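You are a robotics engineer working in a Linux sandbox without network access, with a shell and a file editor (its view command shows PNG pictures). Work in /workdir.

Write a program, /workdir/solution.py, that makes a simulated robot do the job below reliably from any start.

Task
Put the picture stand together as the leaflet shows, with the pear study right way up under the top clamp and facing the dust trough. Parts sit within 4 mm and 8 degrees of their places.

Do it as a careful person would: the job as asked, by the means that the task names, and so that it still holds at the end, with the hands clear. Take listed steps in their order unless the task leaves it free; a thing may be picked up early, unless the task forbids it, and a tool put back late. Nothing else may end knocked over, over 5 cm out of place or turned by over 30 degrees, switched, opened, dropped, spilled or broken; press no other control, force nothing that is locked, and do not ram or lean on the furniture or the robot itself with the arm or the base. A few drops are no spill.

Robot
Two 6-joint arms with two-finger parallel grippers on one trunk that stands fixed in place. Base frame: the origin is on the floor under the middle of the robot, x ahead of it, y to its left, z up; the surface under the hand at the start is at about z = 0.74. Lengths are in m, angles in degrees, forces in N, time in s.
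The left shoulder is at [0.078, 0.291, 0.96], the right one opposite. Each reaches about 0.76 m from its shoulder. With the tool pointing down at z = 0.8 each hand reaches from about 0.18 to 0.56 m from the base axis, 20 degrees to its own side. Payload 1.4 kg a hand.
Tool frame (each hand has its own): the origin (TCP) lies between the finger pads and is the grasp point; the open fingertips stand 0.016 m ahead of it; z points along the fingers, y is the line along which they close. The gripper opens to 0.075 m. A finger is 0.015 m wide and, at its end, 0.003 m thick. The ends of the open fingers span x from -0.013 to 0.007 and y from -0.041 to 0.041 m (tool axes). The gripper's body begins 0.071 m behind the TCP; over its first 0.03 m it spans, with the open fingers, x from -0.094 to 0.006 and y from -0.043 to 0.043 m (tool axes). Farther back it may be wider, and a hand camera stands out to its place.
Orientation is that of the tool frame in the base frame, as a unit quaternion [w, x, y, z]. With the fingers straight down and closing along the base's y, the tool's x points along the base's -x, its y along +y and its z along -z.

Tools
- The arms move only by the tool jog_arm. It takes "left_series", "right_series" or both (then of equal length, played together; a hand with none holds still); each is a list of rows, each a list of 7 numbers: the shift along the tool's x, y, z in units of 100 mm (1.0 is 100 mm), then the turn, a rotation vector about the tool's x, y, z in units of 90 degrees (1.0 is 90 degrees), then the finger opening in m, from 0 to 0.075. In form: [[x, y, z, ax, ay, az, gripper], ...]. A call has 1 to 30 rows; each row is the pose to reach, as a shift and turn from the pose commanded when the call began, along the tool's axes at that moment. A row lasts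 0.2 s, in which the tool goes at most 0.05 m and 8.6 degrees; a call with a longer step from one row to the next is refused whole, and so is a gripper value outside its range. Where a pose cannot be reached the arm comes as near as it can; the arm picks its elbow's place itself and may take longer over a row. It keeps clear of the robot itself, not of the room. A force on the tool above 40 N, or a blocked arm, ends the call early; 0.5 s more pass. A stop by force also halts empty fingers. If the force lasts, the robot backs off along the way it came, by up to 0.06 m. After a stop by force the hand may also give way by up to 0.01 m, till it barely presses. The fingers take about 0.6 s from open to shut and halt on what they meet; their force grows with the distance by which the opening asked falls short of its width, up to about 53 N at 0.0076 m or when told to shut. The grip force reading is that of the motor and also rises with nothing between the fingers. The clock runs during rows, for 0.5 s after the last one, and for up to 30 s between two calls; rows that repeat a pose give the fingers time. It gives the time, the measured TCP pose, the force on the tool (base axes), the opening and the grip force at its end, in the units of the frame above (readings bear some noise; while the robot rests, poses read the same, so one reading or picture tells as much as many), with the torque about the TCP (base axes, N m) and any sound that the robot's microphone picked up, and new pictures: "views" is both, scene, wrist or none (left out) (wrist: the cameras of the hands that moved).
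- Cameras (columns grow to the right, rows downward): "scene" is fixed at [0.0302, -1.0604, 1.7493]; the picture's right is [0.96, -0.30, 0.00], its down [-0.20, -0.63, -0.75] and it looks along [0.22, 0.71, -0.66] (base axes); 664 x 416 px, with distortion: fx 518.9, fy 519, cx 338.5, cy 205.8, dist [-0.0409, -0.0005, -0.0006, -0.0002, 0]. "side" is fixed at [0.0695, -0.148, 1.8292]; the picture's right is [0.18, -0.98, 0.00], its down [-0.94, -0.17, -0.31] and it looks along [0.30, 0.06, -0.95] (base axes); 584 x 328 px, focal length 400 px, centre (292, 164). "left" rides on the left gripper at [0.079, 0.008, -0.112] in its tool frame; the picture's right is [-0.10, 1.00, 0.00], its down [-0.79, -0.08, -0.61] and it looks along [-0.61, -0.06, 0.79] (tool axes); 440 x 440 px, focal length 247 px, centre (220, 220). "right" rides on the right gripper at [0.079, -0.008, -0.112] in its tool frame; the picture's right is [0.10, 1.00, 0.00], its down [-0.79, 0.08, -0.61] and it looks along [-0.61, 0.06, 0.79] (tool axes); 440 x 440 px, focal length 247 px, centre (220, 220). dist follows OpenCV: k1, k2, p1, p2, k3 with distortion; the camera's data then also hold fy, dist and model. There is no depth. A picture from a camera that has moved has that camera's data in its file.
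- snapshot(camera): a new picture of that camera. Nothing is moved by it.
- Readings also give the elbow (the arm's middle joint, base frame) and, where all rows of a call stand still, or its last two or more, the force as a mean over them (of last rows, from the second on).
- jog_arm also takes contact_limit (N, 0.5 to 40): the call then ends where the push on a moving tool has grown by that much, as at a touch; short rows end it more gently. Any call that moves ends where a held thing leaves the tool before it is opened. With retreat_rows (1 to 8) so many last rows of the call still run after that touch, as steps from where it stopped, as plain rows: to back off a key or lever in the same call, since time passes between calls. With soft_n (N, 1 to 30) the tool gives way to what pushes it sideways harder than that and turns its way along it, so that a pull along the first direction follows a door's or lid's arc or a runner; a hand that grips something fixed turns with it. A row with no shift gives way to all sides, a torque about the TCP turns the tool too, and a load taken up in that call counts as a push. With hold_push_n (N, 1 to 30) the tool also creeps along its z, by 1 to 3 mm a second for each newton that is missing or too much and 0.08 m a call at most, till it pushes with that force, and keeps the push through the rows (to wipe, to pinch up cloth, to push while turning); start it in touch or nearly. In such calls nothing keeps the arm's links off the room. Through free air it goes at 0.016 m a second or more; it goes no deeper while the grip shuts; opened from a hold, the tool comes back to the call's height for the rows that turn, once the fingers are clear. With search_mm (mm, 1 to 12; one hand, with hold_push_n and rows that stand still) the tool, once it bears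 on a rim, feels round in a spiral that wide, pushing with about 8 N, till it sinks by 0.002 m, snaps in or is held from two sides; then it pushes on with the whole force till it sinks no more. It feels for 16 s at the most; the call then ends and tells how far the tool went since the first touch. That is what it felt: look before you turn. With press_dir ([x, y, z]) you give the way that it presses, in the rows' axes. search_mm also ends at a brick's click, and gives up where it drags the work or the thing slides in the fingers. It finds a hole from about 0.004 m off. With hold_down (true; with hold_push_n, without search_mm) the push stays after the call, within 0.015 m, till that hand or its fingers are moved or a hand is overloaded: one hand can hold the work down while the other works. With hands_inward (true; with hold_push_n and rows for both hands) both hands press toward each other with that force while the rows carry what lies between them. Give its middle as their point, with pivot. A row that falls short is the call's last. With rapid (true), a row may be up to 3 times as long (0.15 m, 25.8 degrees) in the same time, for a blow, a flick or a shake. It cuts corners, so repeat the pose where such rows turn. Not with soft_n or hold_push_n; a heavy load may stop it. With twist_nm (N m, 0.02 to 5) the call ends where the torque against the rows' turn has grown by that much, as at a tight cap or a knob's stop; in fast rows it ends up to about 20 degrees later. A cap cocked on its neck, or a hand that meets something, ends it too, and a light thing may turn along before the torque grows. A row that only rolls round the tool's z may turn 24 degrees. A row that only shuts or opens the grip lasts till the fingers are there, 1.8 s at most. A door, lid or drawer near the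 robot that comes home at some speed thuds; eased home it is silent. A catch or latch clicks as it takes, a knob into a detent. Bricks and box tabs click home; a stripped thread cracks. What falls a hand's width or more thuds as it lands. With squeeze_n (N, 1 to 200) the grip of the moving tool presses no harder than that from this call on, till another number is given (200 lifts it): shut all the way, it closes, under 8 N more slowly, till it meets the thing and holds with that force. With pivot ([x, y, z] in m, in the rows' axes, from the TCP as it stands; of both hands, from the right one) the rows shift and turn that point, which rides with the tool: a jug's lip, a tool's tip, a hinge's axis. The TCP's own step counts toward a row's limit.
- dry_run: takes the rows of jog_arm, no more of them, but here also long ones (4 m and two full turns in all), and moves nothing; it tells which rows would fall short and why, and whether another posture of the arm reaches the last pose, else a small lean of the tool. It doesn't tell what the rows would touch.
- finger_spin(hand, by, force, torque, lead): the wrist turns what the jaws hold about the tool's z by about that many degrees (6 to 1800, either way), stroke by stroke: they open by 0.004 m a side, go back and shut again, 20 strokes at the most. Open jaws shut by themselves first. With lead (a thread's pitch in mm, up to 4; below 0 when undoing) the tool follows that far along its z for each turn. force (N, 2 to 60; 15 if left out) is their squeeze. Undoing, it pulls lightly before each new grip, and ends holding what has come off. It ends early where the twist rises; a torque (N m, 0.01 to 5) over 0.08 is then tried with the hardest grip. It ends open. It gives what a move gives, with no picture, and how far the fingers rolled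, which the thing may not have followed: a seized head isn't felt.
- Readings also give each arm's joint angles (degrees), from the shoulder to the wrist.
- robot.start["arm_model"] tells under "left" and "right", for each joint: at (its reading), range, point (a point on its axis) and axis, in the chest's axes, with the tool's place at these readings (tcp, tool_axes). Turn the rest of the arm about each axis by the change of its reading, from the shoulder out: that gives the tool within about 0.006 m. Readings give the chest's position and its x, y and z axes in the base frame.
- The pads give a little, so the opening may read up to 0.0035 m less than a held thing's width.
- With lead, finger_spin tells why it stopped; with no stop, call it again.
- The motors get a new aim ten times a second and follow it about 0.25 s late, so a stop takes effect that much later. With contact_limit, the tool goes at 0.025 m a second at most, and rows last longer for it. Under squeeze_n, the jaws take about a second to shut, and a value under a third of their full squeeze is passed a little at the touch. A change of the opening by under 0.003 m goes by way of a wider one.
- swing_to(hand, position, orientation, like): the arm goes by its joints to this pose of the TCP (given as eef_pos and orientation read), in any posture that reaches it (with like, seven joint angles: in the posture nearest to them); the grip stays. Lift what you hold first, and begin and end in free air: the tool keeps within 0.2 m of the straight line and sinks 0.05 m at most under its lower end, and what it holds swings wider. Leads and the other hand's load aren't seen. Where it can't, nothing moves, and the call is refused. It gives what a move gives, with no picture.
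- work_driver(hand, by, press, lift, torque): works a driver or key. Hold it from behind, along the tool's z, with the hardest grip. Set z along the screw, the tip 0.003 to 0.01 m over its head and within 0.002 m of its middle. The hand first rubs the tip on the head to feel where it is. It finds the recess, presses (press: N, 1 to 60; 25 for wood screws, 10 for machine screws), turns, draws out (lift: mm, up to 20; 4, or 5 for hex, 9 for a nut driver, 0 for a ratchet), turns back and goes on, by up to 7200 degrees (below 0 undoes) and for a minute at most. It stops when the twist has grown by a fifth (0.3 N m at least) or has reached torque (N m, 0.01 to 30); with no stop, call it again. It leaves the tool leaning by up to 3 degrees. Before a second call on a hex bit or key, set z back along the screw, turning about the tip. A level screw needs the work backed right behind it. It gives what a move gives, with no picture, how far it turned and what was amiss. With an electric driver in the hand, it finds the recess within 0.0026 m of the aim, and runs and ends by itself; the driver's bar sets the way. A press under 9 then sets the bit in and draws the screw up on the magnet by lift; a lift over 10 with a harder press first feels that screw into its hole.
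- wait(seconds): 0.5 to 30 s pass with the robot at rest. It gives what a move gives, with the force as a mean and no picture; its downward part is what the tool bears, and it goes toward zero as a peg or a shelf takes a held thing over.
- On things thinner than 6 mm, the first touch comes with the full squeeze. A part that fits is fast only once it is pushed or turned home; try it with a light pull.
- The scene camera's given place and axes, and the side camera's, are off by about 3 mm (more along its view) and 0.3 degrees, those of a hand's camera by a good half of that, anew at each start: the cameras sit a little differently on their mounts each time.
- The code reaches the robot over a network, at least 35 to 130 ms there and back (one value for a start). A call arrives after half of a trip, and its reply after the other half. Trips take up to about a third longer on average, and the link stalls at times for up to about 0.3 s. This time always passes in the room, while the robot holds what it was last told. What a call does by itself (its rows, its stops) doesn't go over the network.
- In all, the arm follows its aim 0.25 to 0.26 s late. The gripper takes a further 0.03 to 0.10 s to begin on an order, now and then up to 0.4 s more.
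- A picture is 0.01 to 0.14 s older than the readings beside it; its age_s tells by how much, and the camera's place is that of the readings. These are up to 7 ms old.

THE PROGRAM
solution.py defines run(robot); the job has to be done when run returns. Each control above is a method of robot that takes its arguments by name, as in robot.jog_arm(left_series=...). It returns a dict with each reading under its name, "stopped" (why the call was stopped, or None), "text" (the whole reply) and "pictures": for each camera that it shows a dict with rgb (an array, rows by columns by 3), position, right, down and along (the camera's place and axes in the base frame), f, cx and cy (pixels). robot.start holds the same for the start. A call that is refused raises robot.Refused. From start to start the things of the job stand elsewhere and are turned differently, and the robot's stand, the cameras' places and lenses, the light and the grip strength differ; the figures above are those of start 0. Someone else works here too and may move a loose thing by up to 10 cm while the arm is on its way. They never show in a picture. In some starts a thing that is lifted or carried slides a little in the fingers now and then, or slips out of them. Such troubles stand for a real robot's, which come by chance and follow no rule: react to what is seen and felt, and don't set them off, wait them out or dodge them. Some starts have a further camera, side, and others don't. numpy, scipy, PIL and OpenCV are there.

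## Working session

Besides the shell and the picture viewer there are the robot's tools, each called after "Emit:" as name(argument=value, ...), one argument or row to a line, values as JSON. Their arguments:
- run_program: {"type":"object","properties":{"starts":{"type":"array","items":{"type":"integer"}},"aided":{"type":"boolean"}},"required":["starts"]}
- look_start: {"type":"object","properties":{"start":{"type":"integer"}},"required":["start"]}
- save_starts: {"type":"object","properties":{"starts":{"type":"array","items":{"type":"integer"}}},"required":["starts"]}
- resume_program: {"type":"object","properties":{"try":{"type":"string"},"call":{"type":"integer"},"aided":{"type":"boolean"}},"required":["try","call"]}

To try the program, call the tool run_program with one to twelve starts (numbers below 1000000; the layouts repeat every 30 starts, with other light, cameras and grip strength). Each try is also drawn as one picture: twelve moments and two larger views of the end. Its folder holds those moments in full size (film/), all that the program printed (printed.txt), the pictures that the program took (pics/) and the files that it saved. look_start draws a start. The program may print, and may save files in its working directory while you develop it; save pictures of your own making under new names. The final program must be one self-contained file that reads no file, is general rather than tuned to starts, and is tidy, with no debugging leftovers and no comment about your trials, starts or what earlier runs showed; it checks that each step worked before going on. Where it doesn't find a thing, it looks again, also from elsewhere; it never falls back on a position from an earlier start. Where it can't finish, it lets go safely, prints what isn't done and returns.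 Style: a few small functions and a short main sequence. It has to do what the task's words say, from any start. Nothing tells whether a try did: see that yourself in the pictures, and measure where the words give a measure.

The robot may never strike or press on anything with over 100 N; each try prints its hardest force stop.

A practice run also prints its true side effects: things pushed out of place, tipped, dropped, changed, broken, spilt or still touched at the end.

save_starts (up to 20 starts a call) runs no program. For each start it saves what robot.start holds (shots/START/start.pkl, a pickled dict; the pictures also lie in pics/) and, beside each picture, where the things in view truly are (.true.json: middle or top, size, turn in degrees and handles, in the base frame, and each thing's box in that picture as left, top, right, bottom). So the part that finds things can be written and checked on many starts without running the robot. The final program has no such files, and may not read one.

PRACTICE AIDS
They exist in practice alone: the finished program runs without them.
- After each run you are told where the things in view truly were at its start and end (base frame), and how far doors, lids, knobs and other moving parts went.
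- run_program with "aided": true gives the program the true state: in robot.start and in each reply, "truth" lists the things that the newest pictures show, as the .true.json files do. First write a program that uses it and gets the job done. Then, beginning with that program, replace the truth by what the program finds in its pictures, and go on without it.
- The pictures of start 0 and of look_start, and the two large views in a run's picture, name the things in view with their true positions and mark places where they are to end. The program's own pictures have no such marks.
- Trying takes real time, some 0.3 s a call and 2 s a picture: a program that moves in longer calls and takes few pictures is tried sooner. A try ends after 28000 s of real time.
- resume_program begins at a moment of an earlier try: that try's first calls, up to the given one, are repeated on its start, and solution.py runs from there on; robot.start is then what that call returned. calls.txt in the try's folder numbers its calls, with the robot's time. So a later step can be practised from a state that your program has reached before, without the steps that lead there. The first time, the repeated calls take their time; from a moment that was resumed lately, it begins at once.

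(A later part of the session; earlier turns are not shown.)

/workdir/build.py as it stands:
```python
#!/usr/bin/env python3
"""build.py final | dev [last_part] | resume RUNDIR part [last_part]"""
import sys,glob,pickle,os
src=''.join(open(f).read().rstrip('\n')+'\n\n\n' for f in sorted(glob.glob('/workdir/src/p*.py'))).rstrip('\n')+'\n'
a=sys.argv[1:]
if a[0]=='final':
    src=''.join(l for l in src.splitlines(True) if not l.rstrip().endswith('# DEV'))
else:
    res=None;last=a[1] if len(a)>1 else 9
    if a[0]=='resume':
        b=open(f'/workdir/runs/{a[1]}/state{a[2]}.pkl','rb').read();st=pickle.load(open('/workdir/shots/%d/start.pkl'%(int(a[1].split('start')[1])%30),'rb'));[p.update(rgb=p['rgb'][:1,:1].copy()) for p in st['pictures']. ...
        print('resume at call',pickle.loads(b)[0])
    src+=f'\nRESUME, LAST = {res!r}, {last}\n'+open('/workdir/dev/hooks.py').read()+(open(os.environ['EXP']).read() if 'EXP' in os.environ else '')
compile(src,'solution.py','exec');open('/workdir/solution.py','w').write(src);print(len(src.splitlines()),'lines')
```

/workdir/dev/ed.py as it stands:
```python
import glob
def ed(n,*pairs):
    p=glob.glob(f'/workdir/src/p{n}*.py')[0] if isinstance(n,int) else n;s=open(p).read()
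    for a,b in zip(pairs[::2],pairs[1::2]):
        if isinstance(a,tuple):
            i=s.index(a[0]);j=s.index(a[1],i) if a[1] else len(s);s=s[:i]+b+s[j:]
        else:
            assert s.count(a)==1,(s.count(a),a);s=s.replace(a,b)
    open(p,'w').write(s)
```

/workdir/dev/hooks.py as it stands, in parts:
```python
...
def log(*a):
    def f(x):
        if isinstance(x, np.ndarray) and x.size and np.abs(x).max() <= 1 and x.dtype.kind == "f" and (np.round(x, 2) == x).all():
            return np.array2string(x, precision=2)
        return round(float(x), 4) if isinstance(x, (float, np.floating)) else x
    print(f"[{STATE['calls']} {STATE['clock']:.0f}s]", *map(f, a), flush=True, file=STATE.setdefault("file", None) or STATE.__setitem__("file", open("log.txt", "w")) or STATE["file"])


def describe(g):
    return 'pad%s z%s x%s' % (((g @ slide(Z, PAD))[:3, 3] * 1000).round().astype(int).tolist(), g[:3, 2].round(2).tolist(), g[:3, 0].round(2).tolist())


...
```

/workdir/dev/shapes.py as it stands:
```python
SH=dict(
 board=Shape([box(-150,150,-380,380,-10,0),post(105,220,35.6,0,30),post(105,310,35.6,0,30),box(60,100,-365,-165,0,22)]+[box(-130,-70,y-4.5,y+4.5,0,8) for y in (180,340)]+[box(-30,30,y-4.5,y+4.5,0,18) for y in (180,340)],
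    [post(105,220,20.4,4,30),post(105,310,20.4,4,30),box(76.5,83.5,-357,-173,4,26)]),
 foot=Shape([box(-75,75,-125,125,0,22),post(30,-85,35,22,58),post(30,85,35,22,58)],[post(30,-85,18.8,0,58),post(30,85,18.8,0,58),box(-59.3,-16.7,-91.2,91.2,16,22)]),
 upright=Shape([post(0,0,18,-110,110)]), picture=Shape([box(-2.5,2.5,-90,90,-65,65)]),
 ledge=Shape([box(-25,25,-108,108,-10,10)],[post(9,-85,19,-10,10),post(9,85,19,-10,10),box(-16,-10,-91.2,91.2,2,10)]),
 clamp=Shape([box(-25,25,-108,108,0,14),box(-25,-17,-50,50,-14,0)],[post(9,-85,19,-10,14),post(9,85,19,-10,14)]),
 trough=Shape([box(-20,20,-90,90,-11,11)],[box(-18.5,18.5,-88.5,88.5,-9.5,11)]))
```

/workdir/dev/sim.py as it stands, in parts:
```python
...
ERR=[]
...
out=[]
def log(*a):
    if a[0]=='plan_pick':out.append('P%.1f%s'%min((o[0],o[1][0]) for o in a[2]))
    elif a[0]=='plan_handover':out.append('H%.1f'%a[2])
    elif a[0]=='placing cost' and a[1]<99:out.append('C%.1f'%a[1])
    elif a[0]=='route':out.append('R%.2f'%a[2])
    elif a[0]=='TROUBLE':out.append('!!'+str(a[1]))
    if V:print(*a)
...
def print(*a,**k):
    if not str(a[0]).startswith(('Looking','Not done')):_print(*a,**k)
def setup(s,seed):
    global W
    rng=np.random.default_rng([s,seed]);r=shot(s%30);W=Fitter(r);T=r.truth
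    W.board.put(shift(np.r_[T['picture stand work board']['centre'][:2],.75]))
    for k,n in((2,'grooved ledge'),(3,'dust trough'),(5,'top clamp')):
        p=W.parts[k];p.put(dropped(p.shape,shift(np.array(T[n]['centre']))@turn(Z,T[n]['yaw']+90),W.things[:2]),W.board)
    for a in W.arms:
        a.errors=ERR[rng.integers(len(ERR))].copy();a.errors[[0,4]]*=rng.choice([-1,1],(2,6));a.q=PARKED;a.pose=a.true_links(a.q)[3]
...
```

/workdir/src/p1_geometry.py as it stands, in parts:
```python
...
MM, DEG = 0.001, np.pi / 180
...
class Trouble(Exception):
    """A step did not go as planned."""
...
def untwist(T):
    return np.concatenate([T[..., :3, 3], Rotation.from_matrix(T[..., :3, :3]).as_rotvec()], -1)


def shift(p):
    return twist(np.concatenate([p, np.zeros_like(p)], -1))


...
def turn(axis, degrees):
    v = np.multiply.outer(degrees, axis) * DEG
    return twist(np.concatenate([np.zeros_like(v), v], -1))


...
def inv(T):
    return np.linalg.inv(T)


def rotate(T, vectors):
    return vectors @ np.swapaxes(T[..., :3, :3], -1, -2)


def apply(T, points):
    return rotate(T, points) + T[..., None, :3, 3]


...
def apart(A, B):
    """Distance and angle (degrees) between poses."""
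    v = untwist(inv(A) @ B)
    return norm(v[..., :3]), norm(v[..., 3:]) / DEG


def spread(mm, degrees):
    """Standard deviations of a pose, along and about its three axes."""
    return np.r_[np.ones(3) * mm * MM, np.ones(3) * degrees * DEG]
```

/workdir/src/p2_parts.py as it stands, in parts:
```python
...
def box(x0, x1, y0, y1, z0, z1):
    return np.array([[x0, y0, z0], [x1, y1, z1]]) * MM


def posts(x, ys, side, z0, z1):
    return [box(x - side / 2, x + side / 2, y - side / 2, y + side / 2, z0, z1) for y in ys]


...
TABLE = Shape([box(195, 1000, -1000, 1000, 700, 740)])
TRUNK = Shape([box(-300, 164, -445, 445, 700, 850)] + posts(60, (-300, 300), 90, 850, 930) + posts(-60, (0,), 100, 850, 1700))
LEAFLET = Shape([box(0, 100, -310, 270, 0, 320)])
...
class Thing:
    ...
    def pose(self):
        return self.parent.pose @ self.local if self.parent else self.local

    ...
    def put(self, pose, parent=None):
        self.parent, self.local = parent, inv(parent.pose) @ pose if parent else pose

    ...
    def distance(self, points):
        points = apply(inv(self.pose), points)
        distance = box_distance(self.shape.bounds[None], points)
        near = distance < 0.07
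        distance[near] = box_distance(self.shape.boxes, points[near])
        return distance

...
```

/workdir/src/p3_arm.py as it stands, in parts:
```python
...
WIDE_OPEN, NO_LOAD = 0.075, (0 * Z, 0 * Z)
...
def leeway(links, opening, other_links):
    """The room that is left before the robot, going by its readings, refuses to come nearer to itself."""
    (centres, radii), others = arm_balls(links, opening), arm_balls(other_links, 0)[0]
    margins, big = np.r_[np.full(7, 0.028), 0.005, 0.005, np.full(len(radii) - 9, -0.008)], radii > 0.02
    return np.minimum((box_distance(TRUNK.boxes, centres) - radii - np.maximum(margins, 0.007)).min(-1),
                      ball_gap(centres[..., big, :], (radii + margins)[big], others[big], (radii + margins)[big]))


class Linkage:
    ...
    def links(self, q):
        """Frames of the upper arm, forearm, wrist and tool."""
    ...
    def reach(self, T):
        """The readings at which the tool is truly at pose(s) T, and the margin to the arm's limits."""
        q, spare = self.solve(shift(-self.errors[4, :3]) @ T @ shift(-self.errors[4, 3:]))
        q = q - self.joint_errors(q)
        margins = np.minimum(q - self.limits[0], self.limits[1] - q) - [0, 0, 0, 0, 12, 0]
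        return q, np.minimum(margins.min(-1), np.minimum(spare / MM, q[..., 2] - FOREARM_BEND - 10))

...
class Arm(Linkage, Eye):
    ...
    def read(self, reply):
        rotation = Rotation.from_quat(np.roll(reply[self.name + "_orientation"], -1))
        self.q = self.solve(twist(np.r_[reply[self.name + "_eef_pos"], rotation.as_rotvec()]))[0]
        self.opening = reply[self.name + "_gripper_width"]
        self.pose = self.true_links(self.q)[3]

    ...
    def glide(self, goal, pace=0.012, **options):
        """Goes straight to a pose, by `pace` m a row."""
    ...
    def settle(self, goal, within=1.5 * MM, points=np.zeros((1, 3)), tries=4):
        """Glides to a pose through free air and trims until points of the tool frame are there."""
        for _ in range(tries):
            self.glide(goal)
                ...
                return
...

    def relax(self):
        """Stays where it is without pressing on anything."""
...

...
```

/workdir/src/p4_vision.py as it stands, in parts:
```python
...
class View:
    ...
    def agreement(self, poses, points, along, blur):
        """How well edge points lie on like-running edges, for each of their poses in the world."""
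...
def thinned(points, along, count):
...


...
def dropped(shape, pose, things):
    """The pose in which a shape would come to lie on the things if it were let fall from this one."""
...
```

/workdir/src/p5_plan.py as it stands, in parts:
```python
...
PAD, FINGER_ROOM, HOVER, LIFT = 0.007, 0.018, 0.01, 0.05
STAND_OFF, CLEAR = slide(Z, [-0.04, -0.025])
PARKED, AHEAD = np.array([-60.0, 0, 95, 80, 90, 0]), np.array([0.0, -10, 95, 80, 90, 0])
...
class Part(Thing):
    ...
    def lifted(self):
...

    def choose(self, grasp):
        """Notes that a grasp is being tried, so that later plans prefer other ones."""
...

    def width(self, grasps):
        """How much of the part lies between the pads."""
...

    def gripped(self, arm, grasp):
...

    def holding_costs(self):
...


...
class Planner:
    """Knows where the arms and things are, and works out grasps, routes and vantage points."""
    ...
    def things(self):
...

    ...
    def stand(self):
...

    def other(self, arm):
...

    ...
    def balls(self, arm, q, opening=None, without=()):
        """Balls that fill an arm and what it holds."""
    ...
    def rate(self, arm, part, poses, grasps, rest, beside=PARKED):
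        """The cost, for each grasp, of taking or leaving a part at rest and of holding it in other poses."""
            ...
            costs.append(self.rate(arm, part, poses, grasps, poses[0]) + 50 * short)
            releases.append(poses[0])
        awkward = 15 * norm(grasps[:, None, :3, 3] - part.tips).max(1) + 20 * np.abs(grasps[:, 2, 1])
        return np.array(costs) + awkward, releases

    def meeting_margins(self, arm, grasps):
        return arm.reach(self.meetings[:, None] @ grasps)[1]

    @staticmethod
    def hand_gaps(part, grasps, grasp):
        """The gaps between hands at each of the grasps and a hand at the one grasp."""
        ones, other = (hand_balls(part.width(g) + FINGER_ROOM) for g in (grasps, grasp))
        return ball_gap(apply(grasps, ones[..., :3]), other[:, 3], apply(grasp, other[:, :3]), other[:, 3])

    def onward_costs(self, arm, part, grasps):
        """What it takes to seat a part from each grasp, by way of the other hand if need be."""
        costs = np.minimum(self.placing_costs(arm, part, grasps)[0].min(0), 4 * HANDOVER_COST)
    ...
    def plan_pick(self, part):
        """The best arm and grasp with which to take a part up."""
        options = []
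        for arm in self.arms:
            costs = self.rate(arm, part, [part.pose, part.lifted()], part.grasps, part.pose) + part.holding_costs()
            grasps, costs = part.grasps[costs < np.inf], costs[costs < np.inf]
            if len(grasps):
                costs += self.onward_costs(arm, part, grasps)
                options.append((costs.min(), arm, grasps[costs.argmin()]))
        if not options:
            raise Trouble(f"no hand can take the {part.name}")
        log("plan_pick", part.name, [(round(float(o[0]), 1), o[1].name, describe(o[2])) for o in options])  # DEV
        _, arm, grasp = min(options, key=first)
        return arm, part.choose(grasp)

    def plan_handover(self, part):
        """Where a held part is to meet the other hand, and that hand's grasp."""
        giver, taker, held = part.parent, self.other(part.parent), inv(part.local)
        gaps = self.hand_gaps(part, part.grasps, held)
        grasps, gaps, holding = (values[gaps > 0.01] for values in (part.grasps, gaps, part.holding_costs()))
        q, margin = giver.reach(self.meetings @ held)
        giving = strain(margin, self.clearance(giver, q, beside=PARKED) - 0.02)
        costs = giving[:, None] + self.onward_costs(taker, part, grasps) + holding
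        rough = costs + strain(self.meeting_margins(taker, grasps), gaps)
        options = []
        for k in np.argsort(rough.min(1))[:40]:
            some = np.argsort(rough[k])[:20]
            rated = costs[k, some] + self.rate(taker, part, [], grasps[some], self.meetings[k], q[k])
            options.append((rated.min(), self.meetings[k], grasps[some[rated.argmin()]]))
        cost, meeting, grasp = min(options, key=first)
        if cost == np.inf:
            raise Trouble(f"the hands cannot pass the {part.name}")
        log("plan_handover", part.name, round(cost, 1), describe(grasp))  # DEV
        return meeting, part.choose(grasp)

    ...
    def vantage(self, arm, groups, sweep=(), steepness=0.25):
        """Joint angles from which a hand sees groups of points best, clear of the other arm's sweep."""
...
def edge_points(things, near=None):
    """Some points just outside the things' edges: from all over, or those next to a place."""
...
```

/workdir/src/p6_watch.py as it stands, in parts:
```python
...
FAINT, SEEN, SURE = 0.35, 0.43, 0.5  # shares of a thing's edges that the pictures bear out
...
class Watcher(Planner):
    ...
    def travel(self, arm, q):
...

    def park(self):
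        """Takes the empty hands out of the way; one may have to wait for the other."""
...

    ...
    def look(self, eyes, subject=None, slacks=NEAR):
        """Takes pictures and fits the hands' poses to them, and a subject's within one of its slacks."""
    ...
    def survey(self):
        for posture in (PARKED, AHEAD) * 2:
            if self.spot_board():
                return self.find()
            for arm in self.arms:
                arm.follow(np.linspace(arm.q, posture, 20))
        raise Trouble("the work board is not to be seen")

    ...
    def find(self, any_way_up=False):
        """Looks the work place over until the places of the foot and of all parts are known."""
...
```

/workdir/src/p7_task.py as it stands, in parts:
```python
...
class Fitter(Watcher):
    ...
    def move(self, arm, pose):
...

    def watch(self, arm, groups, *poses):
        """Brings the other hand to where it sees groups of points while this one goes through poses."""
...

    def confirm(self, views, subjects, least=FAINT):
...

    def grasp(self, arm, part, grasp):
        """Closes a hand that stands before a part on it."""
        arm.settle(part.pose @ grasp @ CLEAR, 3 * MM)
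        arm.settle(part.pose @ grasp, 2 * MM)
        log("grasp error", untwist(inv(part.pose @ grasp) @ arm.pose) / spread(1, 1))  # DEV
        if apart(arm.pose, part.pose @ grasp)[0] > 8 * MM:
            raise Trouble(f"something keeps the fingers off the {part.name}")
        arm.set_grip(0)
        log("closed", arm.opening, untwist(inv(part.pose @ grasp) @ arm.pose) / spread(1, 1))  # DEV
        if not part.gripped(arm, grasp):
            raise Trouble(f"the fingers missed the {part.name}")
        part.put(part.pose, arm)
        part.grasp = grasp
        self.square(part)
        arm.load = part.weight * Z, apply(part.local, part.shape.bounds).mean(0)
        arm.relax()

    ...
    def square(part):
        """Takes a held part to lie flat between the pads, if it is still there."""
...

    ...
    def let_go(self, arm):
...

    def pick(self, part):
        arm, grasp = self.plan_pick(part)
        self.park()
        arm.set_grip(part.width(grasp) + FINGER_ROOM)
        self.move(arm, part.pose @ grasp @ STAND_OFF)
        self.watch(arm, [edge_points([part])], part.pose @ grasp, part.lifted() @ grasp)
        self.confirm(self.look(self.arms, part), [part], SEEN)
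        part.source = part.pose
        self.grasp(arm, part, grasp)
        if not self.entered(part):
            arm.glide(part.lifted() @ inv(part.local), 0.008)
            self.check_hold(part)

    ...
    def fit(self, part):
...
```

```bash
cd /workdir; cat > dev/t44.py <<'E'
__name__='x';exec(open('/workdir/dev/sim.py').read())
setup(21,1)
D=[]
for e in ERR:
    for a in W.arms[:1]:
        a.errors=e;T=shift(np.array([.24,0,.76]))@turn(Y,180)@turn(Z,90);q,m=a.reach(T);D.append(np.r_[(a.links(q)[3]-T)[:3,3]/MM,e[4,:3]/MM])
print(np.array(D).round().T.astype(int))
for s,seed in((21,1),(21,2),(8,1)):
  setup(s,seed);p=W.parts[2];print(s,untwist(p.pose)/spread(1,1))
  for a in W.arms:
    q,m=a.reach(np.array([p.pose@p.grasps@STAND_OFF,p.pose@p.grasps,p.lifted()@p.grasps]));ok=m.min(0)>0
    op=p.width(p.grasps[ok])+FINGER_ROOM*np.array([1,1,0])[:,None];q=q[:,ok];c,r=W.balls(a,q,op)
    g=np.array([(t.distance(c)-r).min((0,-1)) for t in W.scenery+W.things[:2]]);l=leeway(a.links(q),op,W.other(a).links(PARKED)).min(0)
    sc=np.minimum(np.minimum(g[2],l),np.where(g[[1,3,4]].min(0)>.0003,1,-1))
    for k in np.argsort(-sc)[:3]:print(a.name,describe(p.grasps[ok][k]),m.min(0)[ok][k].round(),(g[1:,k]/MM).round(),(l[k]/MM).round())
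E
./py dev/t44.py
```

```text
[[ -4  14   3 -16  -1  -4  -2  -4   1   1  -3   1   7  14  13   4  -1  -2  -6  12  -7  -7  13  -1 -18 -20  -3   9]
 [  4  22   3 -29  15  -6 -10 -26  -1  -2  -8  -3 -17   3  19   3   1   1 -16  11   3  -5   5  -8 -11 -20  -8  11]
 [  2   6   0  -2  -1   0  -3   2  -2  -2  -1   1   3   1   1   2  -3   0  -5   2  -1   2  -3   2  -5  -1   1  -1]
 [  3 -21  -8  22 -11   2   4  13   2  -1   4   5   0 -13 -19 -11   2   0   7 -18   2  12 -19   2  19  24   3  -9]
 [ -8  -9   7   8  -4   1  -1   3  -1   0   1   0   2  -2  -3  -4  -1  -2   6   5  -6  -4   1   2  -4  -1   1  -2]
 [  0  -1   1   2   2   3  -2  -2   2   2   1  -1   0   0   2  -1   4   0   5   0   2  -4   3  -1  -2  -4   1   1]]
21 [ 245.   -102.    755.89  -21.17   -0.    178.75]
left pad[0, -95, 7] z[0.0, -0.5, -0.87] x[0.0, -0.87, 0.5] 1.0 [ 5.  1. 11. 63.] -4.0
left pad[0, -95, 7] z[-0.0, 0.26, -0.97] x[0.0, -0.97, -0.26] 51.0 [  4.  -2.  11. 105.] -5.0
left pad[0, -65, 7] z[-0.0, 0.26, -0.97] x[0.0, -0.97, -0.26] 59.0 [ 4. -2. 11. 93.] -6.0
right pad[0, 35, 7] z[-0.0, 0.5, -0.87] x[-0.0, 0.87, 0.5] 28.0 [ 5.  1. 11. 72.] -11.0
right pad[0, 65, 7] z[-0.0, 0.5, -0.87] x[-0.0, 0.87, 0.5] 32.0 [ 5.  1. 11. 69.] -11.0
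right pad[0, 0, 7] z[-0.0, 0.5, -0.87] x[-0.0, 0.87, 0.5] 22.0 [ 5.  1. 11. 79.] -11.0
21 [ 245.   -102.    755.93  -21.31   -0.    178.73]
left pad[0, 35, 7] z[0.0, -0.0, -1.0] x[0.0, -1.0, 0.0] 19.0 [ 6. -1. 12. 74.] -8.0
left pad[0, 0, 7] z[0.0, -0.0, -1.0] x[0.0, -1.0, 0.0] 28.0 [ 6. -1. 12. 74.] -9.0
left pad[0, -35, 7] z[0.0, -0.0, -1.0] x[0.0, -1.0, 0.0] 35.0 [ 6. -1.  5. 75.] -9.0
right pad[0, -95, 7] z[-0.0, 0.5, -0.87] x[-0.0, 0.87, 0.5] 2.0 [  5.   1.  12. 133.] -6.0
right pad[0, -65, 7] z[-0.0, 0.5, -0.87] x[-0.0, 0.87, 0.5] 9.0 [  5.   1.  12. 110.] -6.0
right pad[0, 95, 7] z[0.0, -0.0, -1.0] x[0.0, -1.0, 0.0] 6.0 [ 6. -1. 12. 74.] -6.0
8 [239.   153.   755.64  -0.24 -10.68   2.99]
left pad[0, -95, 7] z[0.0, -0.0, -1.0] x[-0.0, 1.0, -0.0] 54.0 [ 8.  5. 10. 69.] -1.0
left pad[0, -95, 7] z[-0.0, 0.26, -0.97] x[-0.0, 0.97, 0.26] 36.0 [ 7.  5.  9. 62.] -1.0
left pad[0, -65, 7] z[0.0, -0.0, -1.0] x[-0.0, 1.0, -0.0] 46.0 [ 8.  3.  6. 73.] -2.0
right pad[0, -95, 7] z[-0.0, 0.71, -0.71] x[0.0, -0.71, -0.71] 32.0 [ 6.  3.  9. 66.] -1.0
right pad[0, -65, 7] z[-0.0, 0.71, -0.71] x[0.0, -0.71, -0.71] 38.0 [ 5.  1.  7. 70.] -2.0
right pad[0, -95, 2] z[-0.0, 0.71, -0.71] x[0.0, -0.71, -0.71] 32.0 [ 1.  2.  4. 64.] -3.0
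```

```bash
cd /workdir; cp -r src /tmp/src_023; cd dev; python3 - <<'E'
from ed import ed
ed(2,"box(-300, 164, -445, 445, 700, 850)] + posts(60, (-300, 300), 90, 850, 930) + posts(-60, (0,), 100, 850, 1700))","box(-300, 150, -445, 445, 700, 835)] + posts(60, (-300, 300), 90, 835, 930)\n              + posts(-60, (0,), 100, 835, 1700))")
ed(3,"np.maximum(margins, 0.007)","np.maximum(margins, 0.022)")
ed(5,("        if not options:\n            raise Trouble(f\"no hand","    def plan_handover"),'''        log("plan_pick", part.name, [(round(float(o[0]), 1), o[1].name, describe(o[2])) for o in options])  # DEV
        return options

    def plan_drag(self, part):
        """A roomier place for a part that no hand can take squarely, and the options for a leaning hand."""
        others = [thing for thing in self.things[1:] + self.scenery[::2] if thing is not part]
        goals = shift(rotate(turn(Z, np.arange(0, 360, 45)), 0.04 * X + 8 * MM * Z)) @ part.pose
        goal = goals[np.min([thing.distance(apply(goals, part.shape.points)) for thing in others], (0, 2)).argmax()]
        options = []
        for arm, lean in product(self.arms, (-15, -8, 8, 15)):
            grasps = part.grasps @ turn(X, lean)
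            costs = self.rate(arm, part, [goal], grasps, part.pose) + part.holding_costs() + abs(lean) / 2
            options.append((costs.min(), arm, grasps[costs.argmin()]))
        return goal, options

''',
'''        """The best arm and grasp with which to take a part up."""''','''        """For each arm that can take a part up: the cost, the arm and its best grasp."""''')
ed(7,('    def grasp(self','    @staticmethod'),'''    def approach(self, part, options, goal):
        """Brings the best of the hands before a part, and the other to where it can watch."""
        cost, arm, grasp = min(options, key=first)
        if cost == np.inf:
            raise Trouble(f"no hand can take the {part.name}")
        part.choose(grasp)
        self.park()
        arm.set_grip(part.width(grasp) + FINGER_ROOM)
        self.move(arm, part.pose @ grasp @ STAND_OFF)
        self.watch(arm, [edge_points([part])], part.pose @ grasp, goal @ grasp)
        self.confirm(self.look(self.arms, part), [part], SEEN)
        part.source = part.pose
        return arm, grasp

    @staticmethod
    def pinch(arm, part, grasp):
        """Closes a hand that stands before a part on it."""
        arm.settle(part.pose @ grasp @ CLEAR, 3 * MM)
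        arm.settle(part.pose @ grasp, 2 * MM)
        log("grasp error", untwist(inv(part.pose @ grasp) @ arm.pose) / spread(1, 1))  # DEV
        if apart(arm.pose, part.pose @ grasp)[0] > 8 * MM:
            raise Trouble(f"something keeps the fingers off the {part.name}")
        arm.set_grip(0)
        log("closed", arm.opening, untwist(inv(part.pose @ grasp) @ arm.pose) / spread(1, 1))  # DEV

    def grasp(self, arm, part, grasp):
        self.pinch(arm, part, grasp)
        if not part.gripped(arm, grasp):
            raise Trouble(f"the fingers missed the {part.name}")
        part.put(part.pose, arm)
        part.grasp = grasp
        self.square(part)
        arm.load = part.weight * Z, apply(part.local, part.shape.bounds).mean(0)
        arm.relax()

''',('    def pick(self','        self.grasp(arm, part, grasp)\n        if not self.entered'),'''    def drag(self, part):
        goal, options = self.plan_drag(part)
        arm, grasp = self.approach(part, options, goal)
        self.pinch(arm, part, grasp)
        arm.glide(goal @ grasp, 4 * MM)
        log("dragged", arm.opening)  # DEV
        self.let_go(arm)
        part.put(dropped(part.shape, goal, [self.board]), self.board)
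        self.find(lost=part)

    def pick(self, part):
        options = self.plan_pick(part)
        if not options:
            return self.drag(part)
        arm, grasp = self.approach(part, options, part.lifted())
''')
E
cd ..; grep -n "any_way_up\|dropped(" src/*.py
```

```text
src/p4_vision.py:223:def dropped(shape, pose, things):
src/p4_vision.py:239:        guesses = [dropped(thing.shape, guess, things) for guess in guesses]
src/p6_watch.py:110:    def identify(self, views, doubted, any_way_up):
src/p6_watch.py:114:                   for thing in doubted for rest in thing.shape.rests[:None if any_way_up else 1]]
src/p6_watch.py:131:    def find(self, any_way_up=False):
src/p6_watch.py:139:            while found := self.identify(views, doubted, any_way_up or attempt):
src/p7_task.py:94:        part.put(dropped(part.shape, goal, [self.board]), self.board)
src/p7_task.py:216:            self.find(any_way_up=True)
src/p7_task.py:245:        self.find(any_way_up=fallen)
```

```bash
cd /workdir; cd dev; python3 - <<'E'
from ed import ed
ed(7,"""        part.put(dropped(part.shape, goal, [self.board]), self.board)
        self.find(lost=part)
""","""        self.find()
""","        part.choose(grasp)\n        self.park()","        log(\"approach\", round(float(cost), 1), arm.name, describe(grasp))  # DEV\n        part.choose(grasp)\n        self.park()")
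ed(5,'''        log("plan_pick", part.name, [(round(float(o[0]), 1), o[1].name, describe(o[2])) for o in options])  # DEV\n''','')
ed('/workdir/dev/sim.py',"if a[0]=='plan_pick':out.append('P%.1f%s'%min((o[0],o[1][0]) for o in a[2]))","if a[0]=='approach':out.append('P%.1f%s'%(a[1],a[2][0]))\n    elif a[0]=='dragged':out.append('DRAG');CUR.put(dropped(CUR.shape,shift(W.plan_drag(CUR)[0][:3,3])@turn(Z,np.arctan2(-CUR.pose[0,1],CUR.pose[1,1])/DEG),W.things[:2]),W.board)")
E
cd ..; grep -n plan_pick dev/s dev/hooks.py; (for s in 1 2 3 4 5 6 7 8; do P=2 ./py dev/sim.py $s 8; done > /tmp/a &  for s in 1 2 3 4 5 6 7 8; do P=2 ./py dev/sim.py $s 21; done > /tmp/b; wait); cut -c1-110 /tmp/a /tmp/b
```

```text
dev/s:11:        elif x.startswith('plan_pick'):print('P'+str(min(float(a) for a in re.findall(r'\((\d+\.\d)',x))),end=' ')
8 8s | P20.9l lee-2 lee-2 H8.3 H5.1 C3.5
8 8s | P11.4l H9.1 H5.4 C3.5
8 4s | P8.0r H5.1 C3.5
8 8s | P19.0l H8.3 H5.1 C3.5
8 10s | P9.4r DRAG P5.3l DRAG P9.3r H5.1 C3.5
8 5s | P9.2r H5.5 C3.5
8 3s | P10.0l C7.8
8 3s | P9.6r C8.5
21 15s | P4.9l DRAG P5.2l DRAG P5.6l DRAG P5.9l DRAG P8.3r C6.5
21 17s | P4.7r DRAG P5.4l DRAG P5.5r DRAG P5.6r DRAG P8.8r H5.2 C3.5
21 6s | P9.9r H5.1 C3.5
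21 16s | P4.8l DRAG P5.1l DRAG P5.6l DRAG P5.7l DRAG P7.7r C6.5
21 3s | P8.4r C6.4
21 3s | P7.8r C6.4
21 15s | P7.0r DRAG P8.3r DRAG P9.2r DRAG P9.4r DRAG P10.0r C6.5
21 7s | P12.6l H8.7 H5.6 C3.7
```

```bash
cd /workdir; cd dev; python3 - <<'E'
from ed import ed
ed(5,('        others = [thing for thing in self.things[1:] + self.scenery','        for arm, lean in'),'''        goals = shift(rotate(turn(Z, np.arange(0, 360, 45)), 0.04 * X + 8 * MM * Z)) @ part.pose
        points = apply(goals, part.shape.points)
        room = [points[..., 0] - 0.23] + [thing.distance(points) for thing in self.things[1:] if thing is not part]
        goal, options = goals[np.min(room, (0, 2)).argmax()], []
''')
ed('/workdir/dev/s',"elif x.startswith('plan_pick'):print('P'+str(min(float(a) for a in re.findall(r'\\((\\d+\\.\\d)',x))),end=' ')","elif x.startswith('approach'):print('P'+x.split()[1],end=' ')\n        elif x.startswith('dragged'):print('DRAG',end=' ')")
E
cd ..; (for s in 5 9 10; do P=2 ./py dev/sim.py $s 8; done > /tmp/a &  for s in 1 2 4 7; do P=2 ./py dev/sim.py $s 21; done > /tmp/b; wait); cut -c1-110 /tmp/a /tmp/b; cat dev/hooks.py
```

```text
8 8s | P9.4r DRAG P8.4r H5.2 C3.5
8 5s | P8.1r H5.2 C3.6
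8 8s | P19.8l lee-2 lee-2 H8.3 H5.1 C3.5
21 6s | P4.8l DRAG P7.9r C6.5
21 5s | P4.7r DRAG P8.0r C6.5
21 7s | P4.8l DRAG P7.5r C6.5
21 7s | P6.9r DRAG P7.2r C6.2


# ================================================================ development hooks
import pickle, time, traceback, os, sys, types
from copy import deepcopy
np.set_printoptions(precision=1, suppress=True, linewidth=220, floatmode="fixed")
STATE = dict(n=0, calls=0, clock=0.0, pics=[], t0=time.time(), cpu0=time.process_time())


def log(*a):
    def f(x):
        if isinstance(x, np.ndarray) and x.size and np.abs(x).max() <= 1 and x.dtype.kind == "f" and (np.round(x, 2) == x).all():
            return np.array2string(x, precision=2)
        return round(float(x), 4) if isinstance(x, (float, np.floating)) else x
    print(f"[{STATE['calls']} {STATE['clock']:.0f}s]", *map(f, a), flush=True, file=STATE.setdefault("file", None) or STATE.__setitem__("file", open("log.txt", "w")) or STATE["file"])


def describe(g):
    return 'pad%s z%s x%s' % (((g @ slide(Z, PAD))[:3, 3] * 1000).round().astype(int).tolist(), g[:3, 2].round(2).tolist(), g[:3, 0].round(2).tolist())


def overlay(view, things, subject=None, scale=2):
    im = cv2.resize(view.rgb.clip(0, 255).astype(np.uint8), None, fx=scale, fy=scale, interpolation=cv2.INTER_CUBIC)
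    for t in things:
        P, _ = view.outline(t, things)
        for u in view.eye.pixels(apply(inv(view.eye.camera), P)):
            cv2.circle(im, (((u + .5) * scale - .5) * 16).round().astype(int).tolist(), 12, (255, 0, 0) if t is subject else (0, 255, 0), -1, cv2.LINE_AA, 4)
    return im


def freeze(w):
    plain = lambda o: {k: deepcopy(v) for k, v in o.__dict__.items() if k not in ("robot", "shape", "parent", "grasps", "pair")}
    nodes = w.arms + [w.scene, w.board, w.foot] + w.parts
    return {n.name: (plain(n), getattr(getattr(n, "parent", None), "name", None)) for n in nodes}


def thaw(w, state, keys=None):
    nodes = {n.name: n for n in w.arms + [w.scene, w.board, w.foot] + w.parts}
    for name, (d, parent) in state.items():
        if isinstance(nodes[name], Thing):
            nodes[name].local, nodes[name].parent, nodes[name].grasp = d["local"], nodes.get(parent), d.get("grasp")
            nodes[name].source = d.get("source")
        else:
            nodes[name].__dict__.update(deepcopy(d))


def keep(w, views, subject=None):
    STATE["n"] += 1
    ims = [overlay(v, w.things, subject) for v in views]
    H = max(i.shape[0] for i in ims)
    im = np.hstack([cv2.copyMakeBorder(i, 0, H - i.shape[0], 0, 0, 0) for i in ims])
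    cv2.imwrite(f"look{STATE['n']:03d}.jpg", im[..., ::-1], [cv2.IMWRITE_JPEG_QUALITY, 85])
    pics = [(v.eye.name, cv2.imencode(".png", v.rgb.clip(0, 255).round().astype(np.uint8))[1]) for v in views]
    pickle.dump(dict(before=STATE.get("before"), after=freeze(w), pics=pics, subject=subject and subject.name), open(f"look{STATE['n']:03d}.pkl", "wb"))
    log("look", STATE["n"], [v.eye.name for v in views], subject and subject.local is not None and (subject.name, [round(float(support([v], w.things, [subject])), 2) for v in views]))


class Logged:
    def __init__(self, robot):
        self.robot, self.start = robot, pickle.loads(RESUME[2]) if RESUME else robot.start
        self.Refused = robot.Refused

    def __getattr__(self, name):
        def call(**kw):
            r = getattr(self.robot, name)(**kw)
            STATE["calls"] += 1
            STATE["clock"] = r.get("clock", STATE["clock"])
            if name in ("jog_arm", "wait"): STATE["reply"] = r
            if r.get("stopped"):
                log("STOPPED", r["stopped"])
            for line in r["text"].splitlines():
                if not line.startswith(("left_", "right_", "clock", "chest", "truth", "left joints allow", "right joints allow", "stopped in")) and name not in ("snapshot", "dry_run"):
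                    log("SOUND  ", line[:300])
            return r
        return call


_send = Arm.send
def send(self, aims, **o):
    try:
        _send(self, aims, **o)
    finally:
        r = STATE["reply"]
        STATE.setdefault("moves", []).append((STATE["calls"], self.name, self.solve(self.aim)[0], self.q.copy(), np.r_[r[self.name + "_ft_force"], r[self.name + "_wrist_torque"]], self.opening))
Arm.send = send

_photograph = Watcher.photograph
def photograph(self, eyes):
    views = _photograph(self, eyes)
    STATE["before"] = freeze(self)
    return views
Watcher.photograph = photograph

_fit = Fitter.fit
def fit(self, part):
    if self.parts.index(part) <= LAST:
        return _fit(self, part)
Fitter.fit = fit

_step = Fitter.step
def step(self, part):
    log("=========", part.name, "state", STATE["calls"], "real", int(time.time() - STATE["t0"]))
    pickle.dump((STATE["calls"], freeze(self)), open(f"state{STATE['calls']}.pkl", "wb"))
    return _step(self, part)
Fitter.step = step

_recover = Fitter.recover
def recover(self, part):
    STATE["troubles"] = STATE.get("troubles", 0) + 1
    pickle.dump((STATE["calls"], freeze(self)), open(f"state{STATE['calls']}.pkl", "wb"))
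    assert STATE["troubles"] < 5, "too many troubles"
    try:
        return _recover(self, part)
    except Trouble as e:
        log("TROUBLE in recover", e); raise
Fitter.recover = recover

_survey = Watcher.survey
def survey(self):
    if not RESUME:
        return _survey(self)
    STATE["calls"], state = pickle.loads(RESUME[0])
    thaw(self, state)
Watcher.survey = survey

_run = run
def run(robot):
    try:
        _run(Logged(robot))
    except Exception:
        log(traceback.format_exc()[-1500:]); print('CRASH', traceback.format_exc()[-120:])
    log("end rss", __import__("resource").getrusage(0).ru_maxrss // 1000, "cpu", time.process_time() - STATE["cpu0"], "real", time.time() - STATE["t0"])
    pickle.dump(STATE.get("moves"), open("moves.pkl", "wb"))
```

```bash
cd /workdir; cd dev; python3 - <<'E'
from ed import ed
ed(4,'''        poses = poses[np.argsort(-view.agreement(poses, *thinned(points, along, sample), 4).mean(-1))[:kept]]
''','''        edges = thinned(points, along, sample)
        merit = np.hstack([view.agreement(some, *edges, 4).mean(-1) for some in np.array_split(poses, 10)])
        poses = poses[np.argsort(-merit)[:kept]]
''')
ed(6,('        for arm in (arm for arm in self.arms if arm.grip):','        return views + self.look'),'''        for arm, y in product([arm for arm in self.arms if arm.grip], (0.15, 0.3)):
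            with suppress(Trouble):
                if not views or views[-1].eye.name != arm.name:
                    self.park()
                    arm.set_grip(WIDE_OPEN)
                self.travel(arm, self.vantage(arm, [apply(self.board.pose, patch - arm.sign * y * Y)], steepness=0.7))
                views += self.look([arm])
''')
ed(7,'''    def set_down(self''','''    def inspect(self):
        """Looks whether all parts are still in the finished stand."""
        arm = self.arms[0]
        self.park()
        self.travel(arm, self.vantage(arm, [edge_points([part]) for part in self.parts]))
        views = self.look([arm, self.scene])
        for part in self.parts:
            self.confirm(views, [part])

    def set_down(self''','''            fitter.fit(part)
''','''            fitter.fit(part)
        fitter.inspect()
''')
E
cd ..; ./py dev/sim.py 3 21 8; ./build.py dev
```

```text
21 23s | P2.3r C1.7 | P2.2l C1.7 | P9.9r H5.1 C3.5 | P2.8r C2.3 | P4.2r C3.2 | P3.0r C2.6
8 20s | P2.5l C2.0 | P2.2l C1.6 | P8.2r H5.3 C3.5 | P2.9r C2.2 | P4.4r C3.2 | P2.4l C2.0
1618 lines
```

```bash
cd /workdir; cat > dev/x_drag.py <<'E'
_pp = Planner.plan_pick
def plan_pick(self, part):
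    if part.pose[0, 3] < .252 and part.source is None:
        return []
    return _pp(self, part)
Planner.plan_pick = plan_pick
E
EXP=dev/x_drag.py ./build.py dev
```

```text
1624 lines
```

Emit:
run_program(
  starts=[31,39,43,51,68,44,45,46,47,35],
  aided=true,
)

```text
start 31: the program ran to its end; ended at 1201 s after 843 calls; force stops 0; side effects: none; picture: runs/024_start31/film.png
truly, at the start (base frame, m): square upright middle [0.568, 0.16, 0.864], turned -90.0 degrees; square upright middle [0.568, 0.07, 0.864], turned -90.0 degrees; grooved ledge middle [0.298, 0.011, 0.757], turned 93.0 degrees; small pear study middle [0.543, -0.415, 0.819], turned -90.0 degrees; top clamp middle [0.473, 0.222, 0.764], turned 178.0 degrees; dust trough middle [0.336, -0.344, 0.761], turned 103.0 degrees; stand foot middle [0.483, -0.15, 0.779], turned -90.0 degrees; picture stand work board middle [0.463, -0.15, 0.76], turned -90.0 degrees
truly, at the end (base frame, m): square upright middle [0.512, -0.065, 0.882], turned -90.0 degrees; square upright middle [0.512, -0.235, 0.882], turned -90.0 degrees; grooved ledge middle [0.503, -0.15, 0.818], turned -90.0 degrees; small pear study middle [0.482, -0.151, 0.886], turned -90.0 degrees; top clamp middle [0.473, 0.222, 0.764], turned 178.0 degrees; dust trough middle [0.444, -0.149, 0.776], turned -90.0 degrees; stand foot middle [0.483, -0.15, 0.779], turned -90.0 degrees; picture stand work board middle [0.463, -0.15, 0.76], turned -90.0 degrees; leaflet middle [0.778, -0.159, 0.873], turned -92.0 degrees
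Looking again: the dust trough is not where it should be.
Looking again: the pear study is not where it should be.
Looking again: the pear study is not where it should be.
Looking again: the pear study is not where it should be.
Looking again: the pear study is not where it should be.
CRASH    assert STATE["troubles"] < 5, "too many troubles"
           ^^^^^^^^^^^^^^^^^^^^^
AssertionError: too many troubles

start 39: the program ran to its end; ended at 862 s after 663 calls; force stops 0; side effects: none; picture: runs/024_start39/film.png
truly, at the start (base frame, m): square upright middle [0.518, 0.21, 0.864], turned -90.0 degrees; square upright middle [0.518, 0.12, 0.864], turned -90.0 degrees; grooved ledge middle [0.262, 0.063, 0.761], turned -83.0 degrees; small pear study middle [0.493, -0.365, 0.819], turned -90.0 degrees; top clamp middle [0.413, 0.16, 0.768], turned -90.0 degrees; dust trough middle [0.296, -0.348, 0.761], turned -35.0 degrees; picture stand work board middle [0.413, -0.1, 0.76], turned -90.0 degrees; stand foot middle [0.433, -0.1, 0.779], turned -90.0 degrees
truly, at the end (base frame, m): square upright middle [0.463, -0.014, 0.882], turned -90.0 degrees; square upright middle [0.463, -0.184, 0.882], turned -90.0 degrees; grooved ledge middle [0.453, -0.099, 0.818], turned -90.0 degrees; small pear study middle [0.44, -0.099, 0.883], turned -90.0 degrees; top clamp middle [0.454, -0.098, 0.949], turned -90.0 degrees; dust trough middle [0.396, -0.1, 0.776], turned 90.0 degrees
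Looking again: the top clamp is not where it should be.

start 43: the program ran to its end; ended at 1133 s after 879 calls; force stops 0; side effects: none; picture: runs/024_start43/film.png
truly, at the start (base frame, m): square upright middle [0.568, 0.11, 0.864], turned -90.0 degrees; square upright middle [0.568, 0.02, 0.864], turned -90.0 degrees; grooved ledge middle [0.348, 0.099, 0.766], turned 103.0 degrees; small pear study middle [0.543, -0.465, 0.819], turned -90.0 degrees; top clamp middle [0.463, 0.06, 0.768], turned -90.0 degrees; dust trough middle [0.298, -0.411, 0.758], turned -97.0 degrees; stand foot middle [0.483, -0.2, 0.779], turned -90.0 degrees; picture stand work board middle [0.463, -0.2, 0.76], turned -90.0 degrees
truly, at the end (base frame, m): square upright middle [0.514, -0.114, 0.882], turned -90.0 degrees; square upright middle [0.513, -0.284, 0.882], turned -90.0 degrees; grooved ledge middle [0.504, -0.199, 0.818], turned -90.0 degrees; small pear study middle [0.491, -0.198, 0.883], turned -90.0 degrees; top clamp middle [0.504, -0.198, 0.949], turned -90.0 degrees; dust trough middle [0.445, -0.2, 0.776], turned 90.0 degrees
Looking again: the top clamp is not where it should be.

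start 51: the simulator could not run this start; take another

start 68: the program ran to its end; ended at 1155 s after 836 calls; force stops 0; side effects: none; picture: runs/024_start68/film.png
truly, at the start (base frame, m): square upright middle [0.518, 0.21, 0.864], turned -90.0 degrees; square upright middle [0.518, 0.12, 0.864], turned -90.0 degrees; grooved ledge middle [0.239, 0.153, 0.756], turned -87.0 degrees; small pear study middle [0.493, -0.365, 0.819], turned -90.0 degrees; top clamp middle [0.413, 0.16, 0.768], turned -90.0 degrees; dust trough middle [0.31, -0.415, 0.761], turned -113.0 degrees; picture stand work board middle [0.413, -0.1, 0.76], turned -90.0 degrees; stand foot middle [0.433, -0.1, 0.779], turned -90.0 degrees
truly, at the end (base frame, m): square upright middle [0.464, -0.015, 0.882], turned -90.0 degrees; square upright middle [0.464, -0.185, 0.882], turned -90.0 degrees; grooved ledge middle [0.454, -0.1, 0.818], turned -90.0 degrees; small pear study middle [0.441, -0.099, 0.883], turned -90.0 degrees; top clamp middle [0.455, -0.099, 0.949], turned -90.0 degrees; dust trough middle [0.395, -0.1, 0.776], turned -90.0 degrees
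Looking again: the ledge is not where it should be.

start 44: the program ran to its end; ended at 988 s after 728 calls; force stops 0; side effects: none; picture: runs/024_start44/film.png
truly, at the start (base frame, m): square upright middle [0.518, 0.16, 0.864], turned -90.0 degrees; square upright middle [0.518, 0.07, 0.864], turned -90.0 degrees; grooved ledge middle [0.313, 0.11, 0.768], turned -90.0 degrees; small pear study middle [0.493, -0.415, 0.819], turned -90.0 degrees; top clamp middle [0.413, 0.11, 0.768], turned -90.0 degrees; dust trough middle [0.281, -0.268, 0.761], turned -93.0 degrees; stand foot middle [0.433, -0.15, 0.779], turned -90.0 degrees; picture stand work board middle [0.413, -0.15, 0.76], turned -90.0 degrees
truly, at the end (base frame, m): square upright middle [0.463, -0.064, 0.882], turned -90.0 degrees; square upright middle [0.463, -0.234, 0.882], turned -90.0 degrees; grooved ledge middle [0.453, -0.15, 0.818], turned -90.0 degrees; small pear study middle [0.441, -0.149, 0.883], turned -90.0 degrees; top clamp middle [0.454, -0.148, 0.949], turned -90.0 degrees; dust trough middle [0.395, -0.15, 0.776], turned -90.0 degrees
Looking again: the fingers missed the ledge.
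Looking again: the top clamp is not where it should be.

start 45: the program ran to its end; ended at 1035 s after 773 calls; force stops 0; side effects: none; picture: runs/024_start45/film.png
truly, at the start (base frame, m): square upright middle [0.568, 0.06, 0.864], turned -90.0 degrees; square upright middle [0.568, -0.03, 0.864], turned -90.0 degrees; grooved ledge middle [0.363, 0.01, 0.768], turned -90.0 degrees; small pear study middle [0.543, -0.515, 0.819], turned -90.0 degrees; top clamp middle [0.463, 0.01, 0.768], turned -90.0 degrees; dust trough middle [0.385, -0.484, 0.761], turned -46.0 degrees; stand foot middle [0.483, -0.25, 0.779], turned -90.0 degrees; picture stand work board middle [0.463, -0.25, 0.76], turned -90.0 degrees
truly, at the end (base frame, m): square upright middle [0.513, -0.164, 0.882], turned -90.0 degrees; square upright middle [0.514, -0.334, 0.882], turned -90.0 degrees; grooved ledge middle [0.504, -0.249, 0.818], turned -90.0 degrees; small pear study middle [0.491, -0.249, 0.883], turned -90.0 degrees; top clamp middle [0.504, -0.249, 0.949], turned -90.0 degrees; dust trough middle [0.445, -0.249, 0.776], turned 90.0 degrees
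Looking again: the fingers missed the top clamp.

start 46: the program ran to its end; ended at 1284 s after 874 calls; force stops 0; side effects: none; picture: runs/024_start46/film.png
truly, at the start (base frame, m): square upright middle [0.518, 0.26, 0.864], turned -90.0 degrees; square upright middle [0.518, 0.17, 0.864], turned -90.0 degrees; grooved ledge middle [0.258, -0.029, 0.759], turned -82.0 degrees; small pear study middle [0.493, -0.315, 0.819], turned -90.0 degrees; top clamp middle [0.413, 0.21, 0.768], turned -90.0 degrees; dust trough middle [0.306, -0.33, 0.761], turned 74.0 degrees; stand foot middle [0.433, -0.05, 0.779], turned -90.0 degrees; picture stand work board middle [0.413, -0.05, 0.76], turned -90.0 degrees
truly, at the end (base frame, m): square upright middle [0.463, 0.035, 0.882], turned -90.0 degrees; square upright middle [0.463, -0.135, 0.882], turned -90.0 degrees; grooved ledge middle [0.455, -0.05, 0.818], turned -90.0 degrees; small pear study middle [0.259, -0.147, 0.752], turned -94.0 degrees; top clamp middle [0.413, 0.21, 0.768], turned -90.0 degrees; dust trough middle [0.396, -0.05, 0.776], turned 90.0 degrees; stand foot middle [0.433, -0.05, 0.779], turned -90.0 degrees; picture stand work board middle [0.413, -0.05, 0.76], turned -90.0 degrees; leaflet middle [0.684, -0.14, 0.873], turned -89.0 degrees
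Looking again: stopped in row 16 (right hand): the held thing left the tool; the commanded pose is now the measured one.
Looking again: the pear study is not where it should be.
Looking again: the pear study is not where it should be.
Looking again: the pear study is not where it should be.
Looking again: the pear study is not where it should be.
CRASH    assert STATE["troubles"] < 5, "too many troubles"
           ^^^^^^^^^^^^^^^^^^^^^
AssertionError: too many troubles

start 47: the program ran to its end; ended at 1214 s after 1071 calls; force stops 0; side effects: none; picture: runs/024_start47/film.png
truly, at the start (base frame, m): square upright middle [0.568, 0.21, 0.864], turned -90.0 degrees; square upright middle [0.568, 0.12, 0.864], turned -90.0 degrees; grooved ledge middle [0.334, 0.118, 0.766], turned -69.0 degrees; small pear study middle [0.543, -0.365, 0.819], turned -90.0 degrees; top clamp middle [0.463, 0.16, 0.768], turned -90.0 degrees; dust trough middle [0.401, -0.442, 0.761], turned 147.0 degrees; stand foot middle [0.483, -0.1, 0.779], turned -90.0 degrees; picture stand work board middle [0.463, -0.1, 0.76], turned -90.0 degrees
truly, at the end (base frame, m): square upright middle [0.515, -0.014, 0.882], turned -90.0 degrees; square upright middle [0.515, -0.184, 0.882], turned -90.0 degrees; grooved ledge middle [0.505, -0.099, 0.818], turned -90.0 degrees; small pear study middle [0.486, -0.098, 0.883], turned -90.0 degrees; top clamp middle [0.506, -0.098, 0.959], turned -90.0 degrees; dust trough middle [0.444, -0.1, 0.776], turned -90.0 degrees
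Giving up: the top clamp is not where it should be.

start 35: the program ran to its end; ended at 937 s after 672 calls; force stops 0; side effects: none; picture: runs/024_start35/film.png
truly, at the start (base frame, m): square upright middle [0.518, 0.21, 0.864], turned -90.0 degrees; square upright middle [0.518, 0.12, 0.864], turned -90.0 degrees; grooved ledge middle [0.289, 0.16, 0.765], turned -61.0 degrees; small pear study middle [0.493, -0.365, 0.819], turned -90.0 degrees; top clamp middle [0.451, 0.25, 0.767], turned 80.0 degrees; dust trough middle [0.3, -0.229, 0.761], turned -89.0 degrees; stand foot middle [0.433, -0.1, 0.779], turned -90.0 degrees; picture stand work board middle [0.413, -0.1, 0.76], turned -90.0 degrees
truly, at the end (base frame, m): square upright middle [0.463, -0.014, 0.882], turned -90.0 degrees; square upright middle [0.463, -0.185, 0.882], turned -90.0 degrees; grooved ledge middle [0.454, -0.1, 0.818], turned -90.0 degrees; small pear study middle [0.441, -0.099, 0.883], turned -90.0 degrees; top clamp middle [0.454, -0.099, 0.949], turned -90.0 degrees; dust trough middle [0.395, -0.099, 0.776], turned -90.0 degrees
Looking again: the dust trough is not where it should be.
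```

```bash
cd /workdir; cat dev/shapes.py | grep -i -A3 clamp | head; W=210 X='orient|match' dev/l runs/024_start31 548 660 | head -50
```

```text
 clamp=Shape([box(-25,25,-108,108,0,14),box(-25,-17,-50,50,-14,0)],[post(9,-85,19,-10,14),post(9,85,19,-10,14)]),
 trough=Shape([box(-20,20,-90,90,-11,11)],[box(-18.5,18.5,-88.5,88.5,-9.5,11)]))awk: fatal: cannot open file `/workdir/runs/runs/024_start31/log.txt' for reading: No such file or directory
```

```bash
cd /workdir; W=210 X='orient|match' dev/l runs/024_start47 548 706 | head -70
```

```text
awk: fatal: cannot open file `/workdir/runs/runs/024_start47/log.txt' for reading: No such file or directory
```

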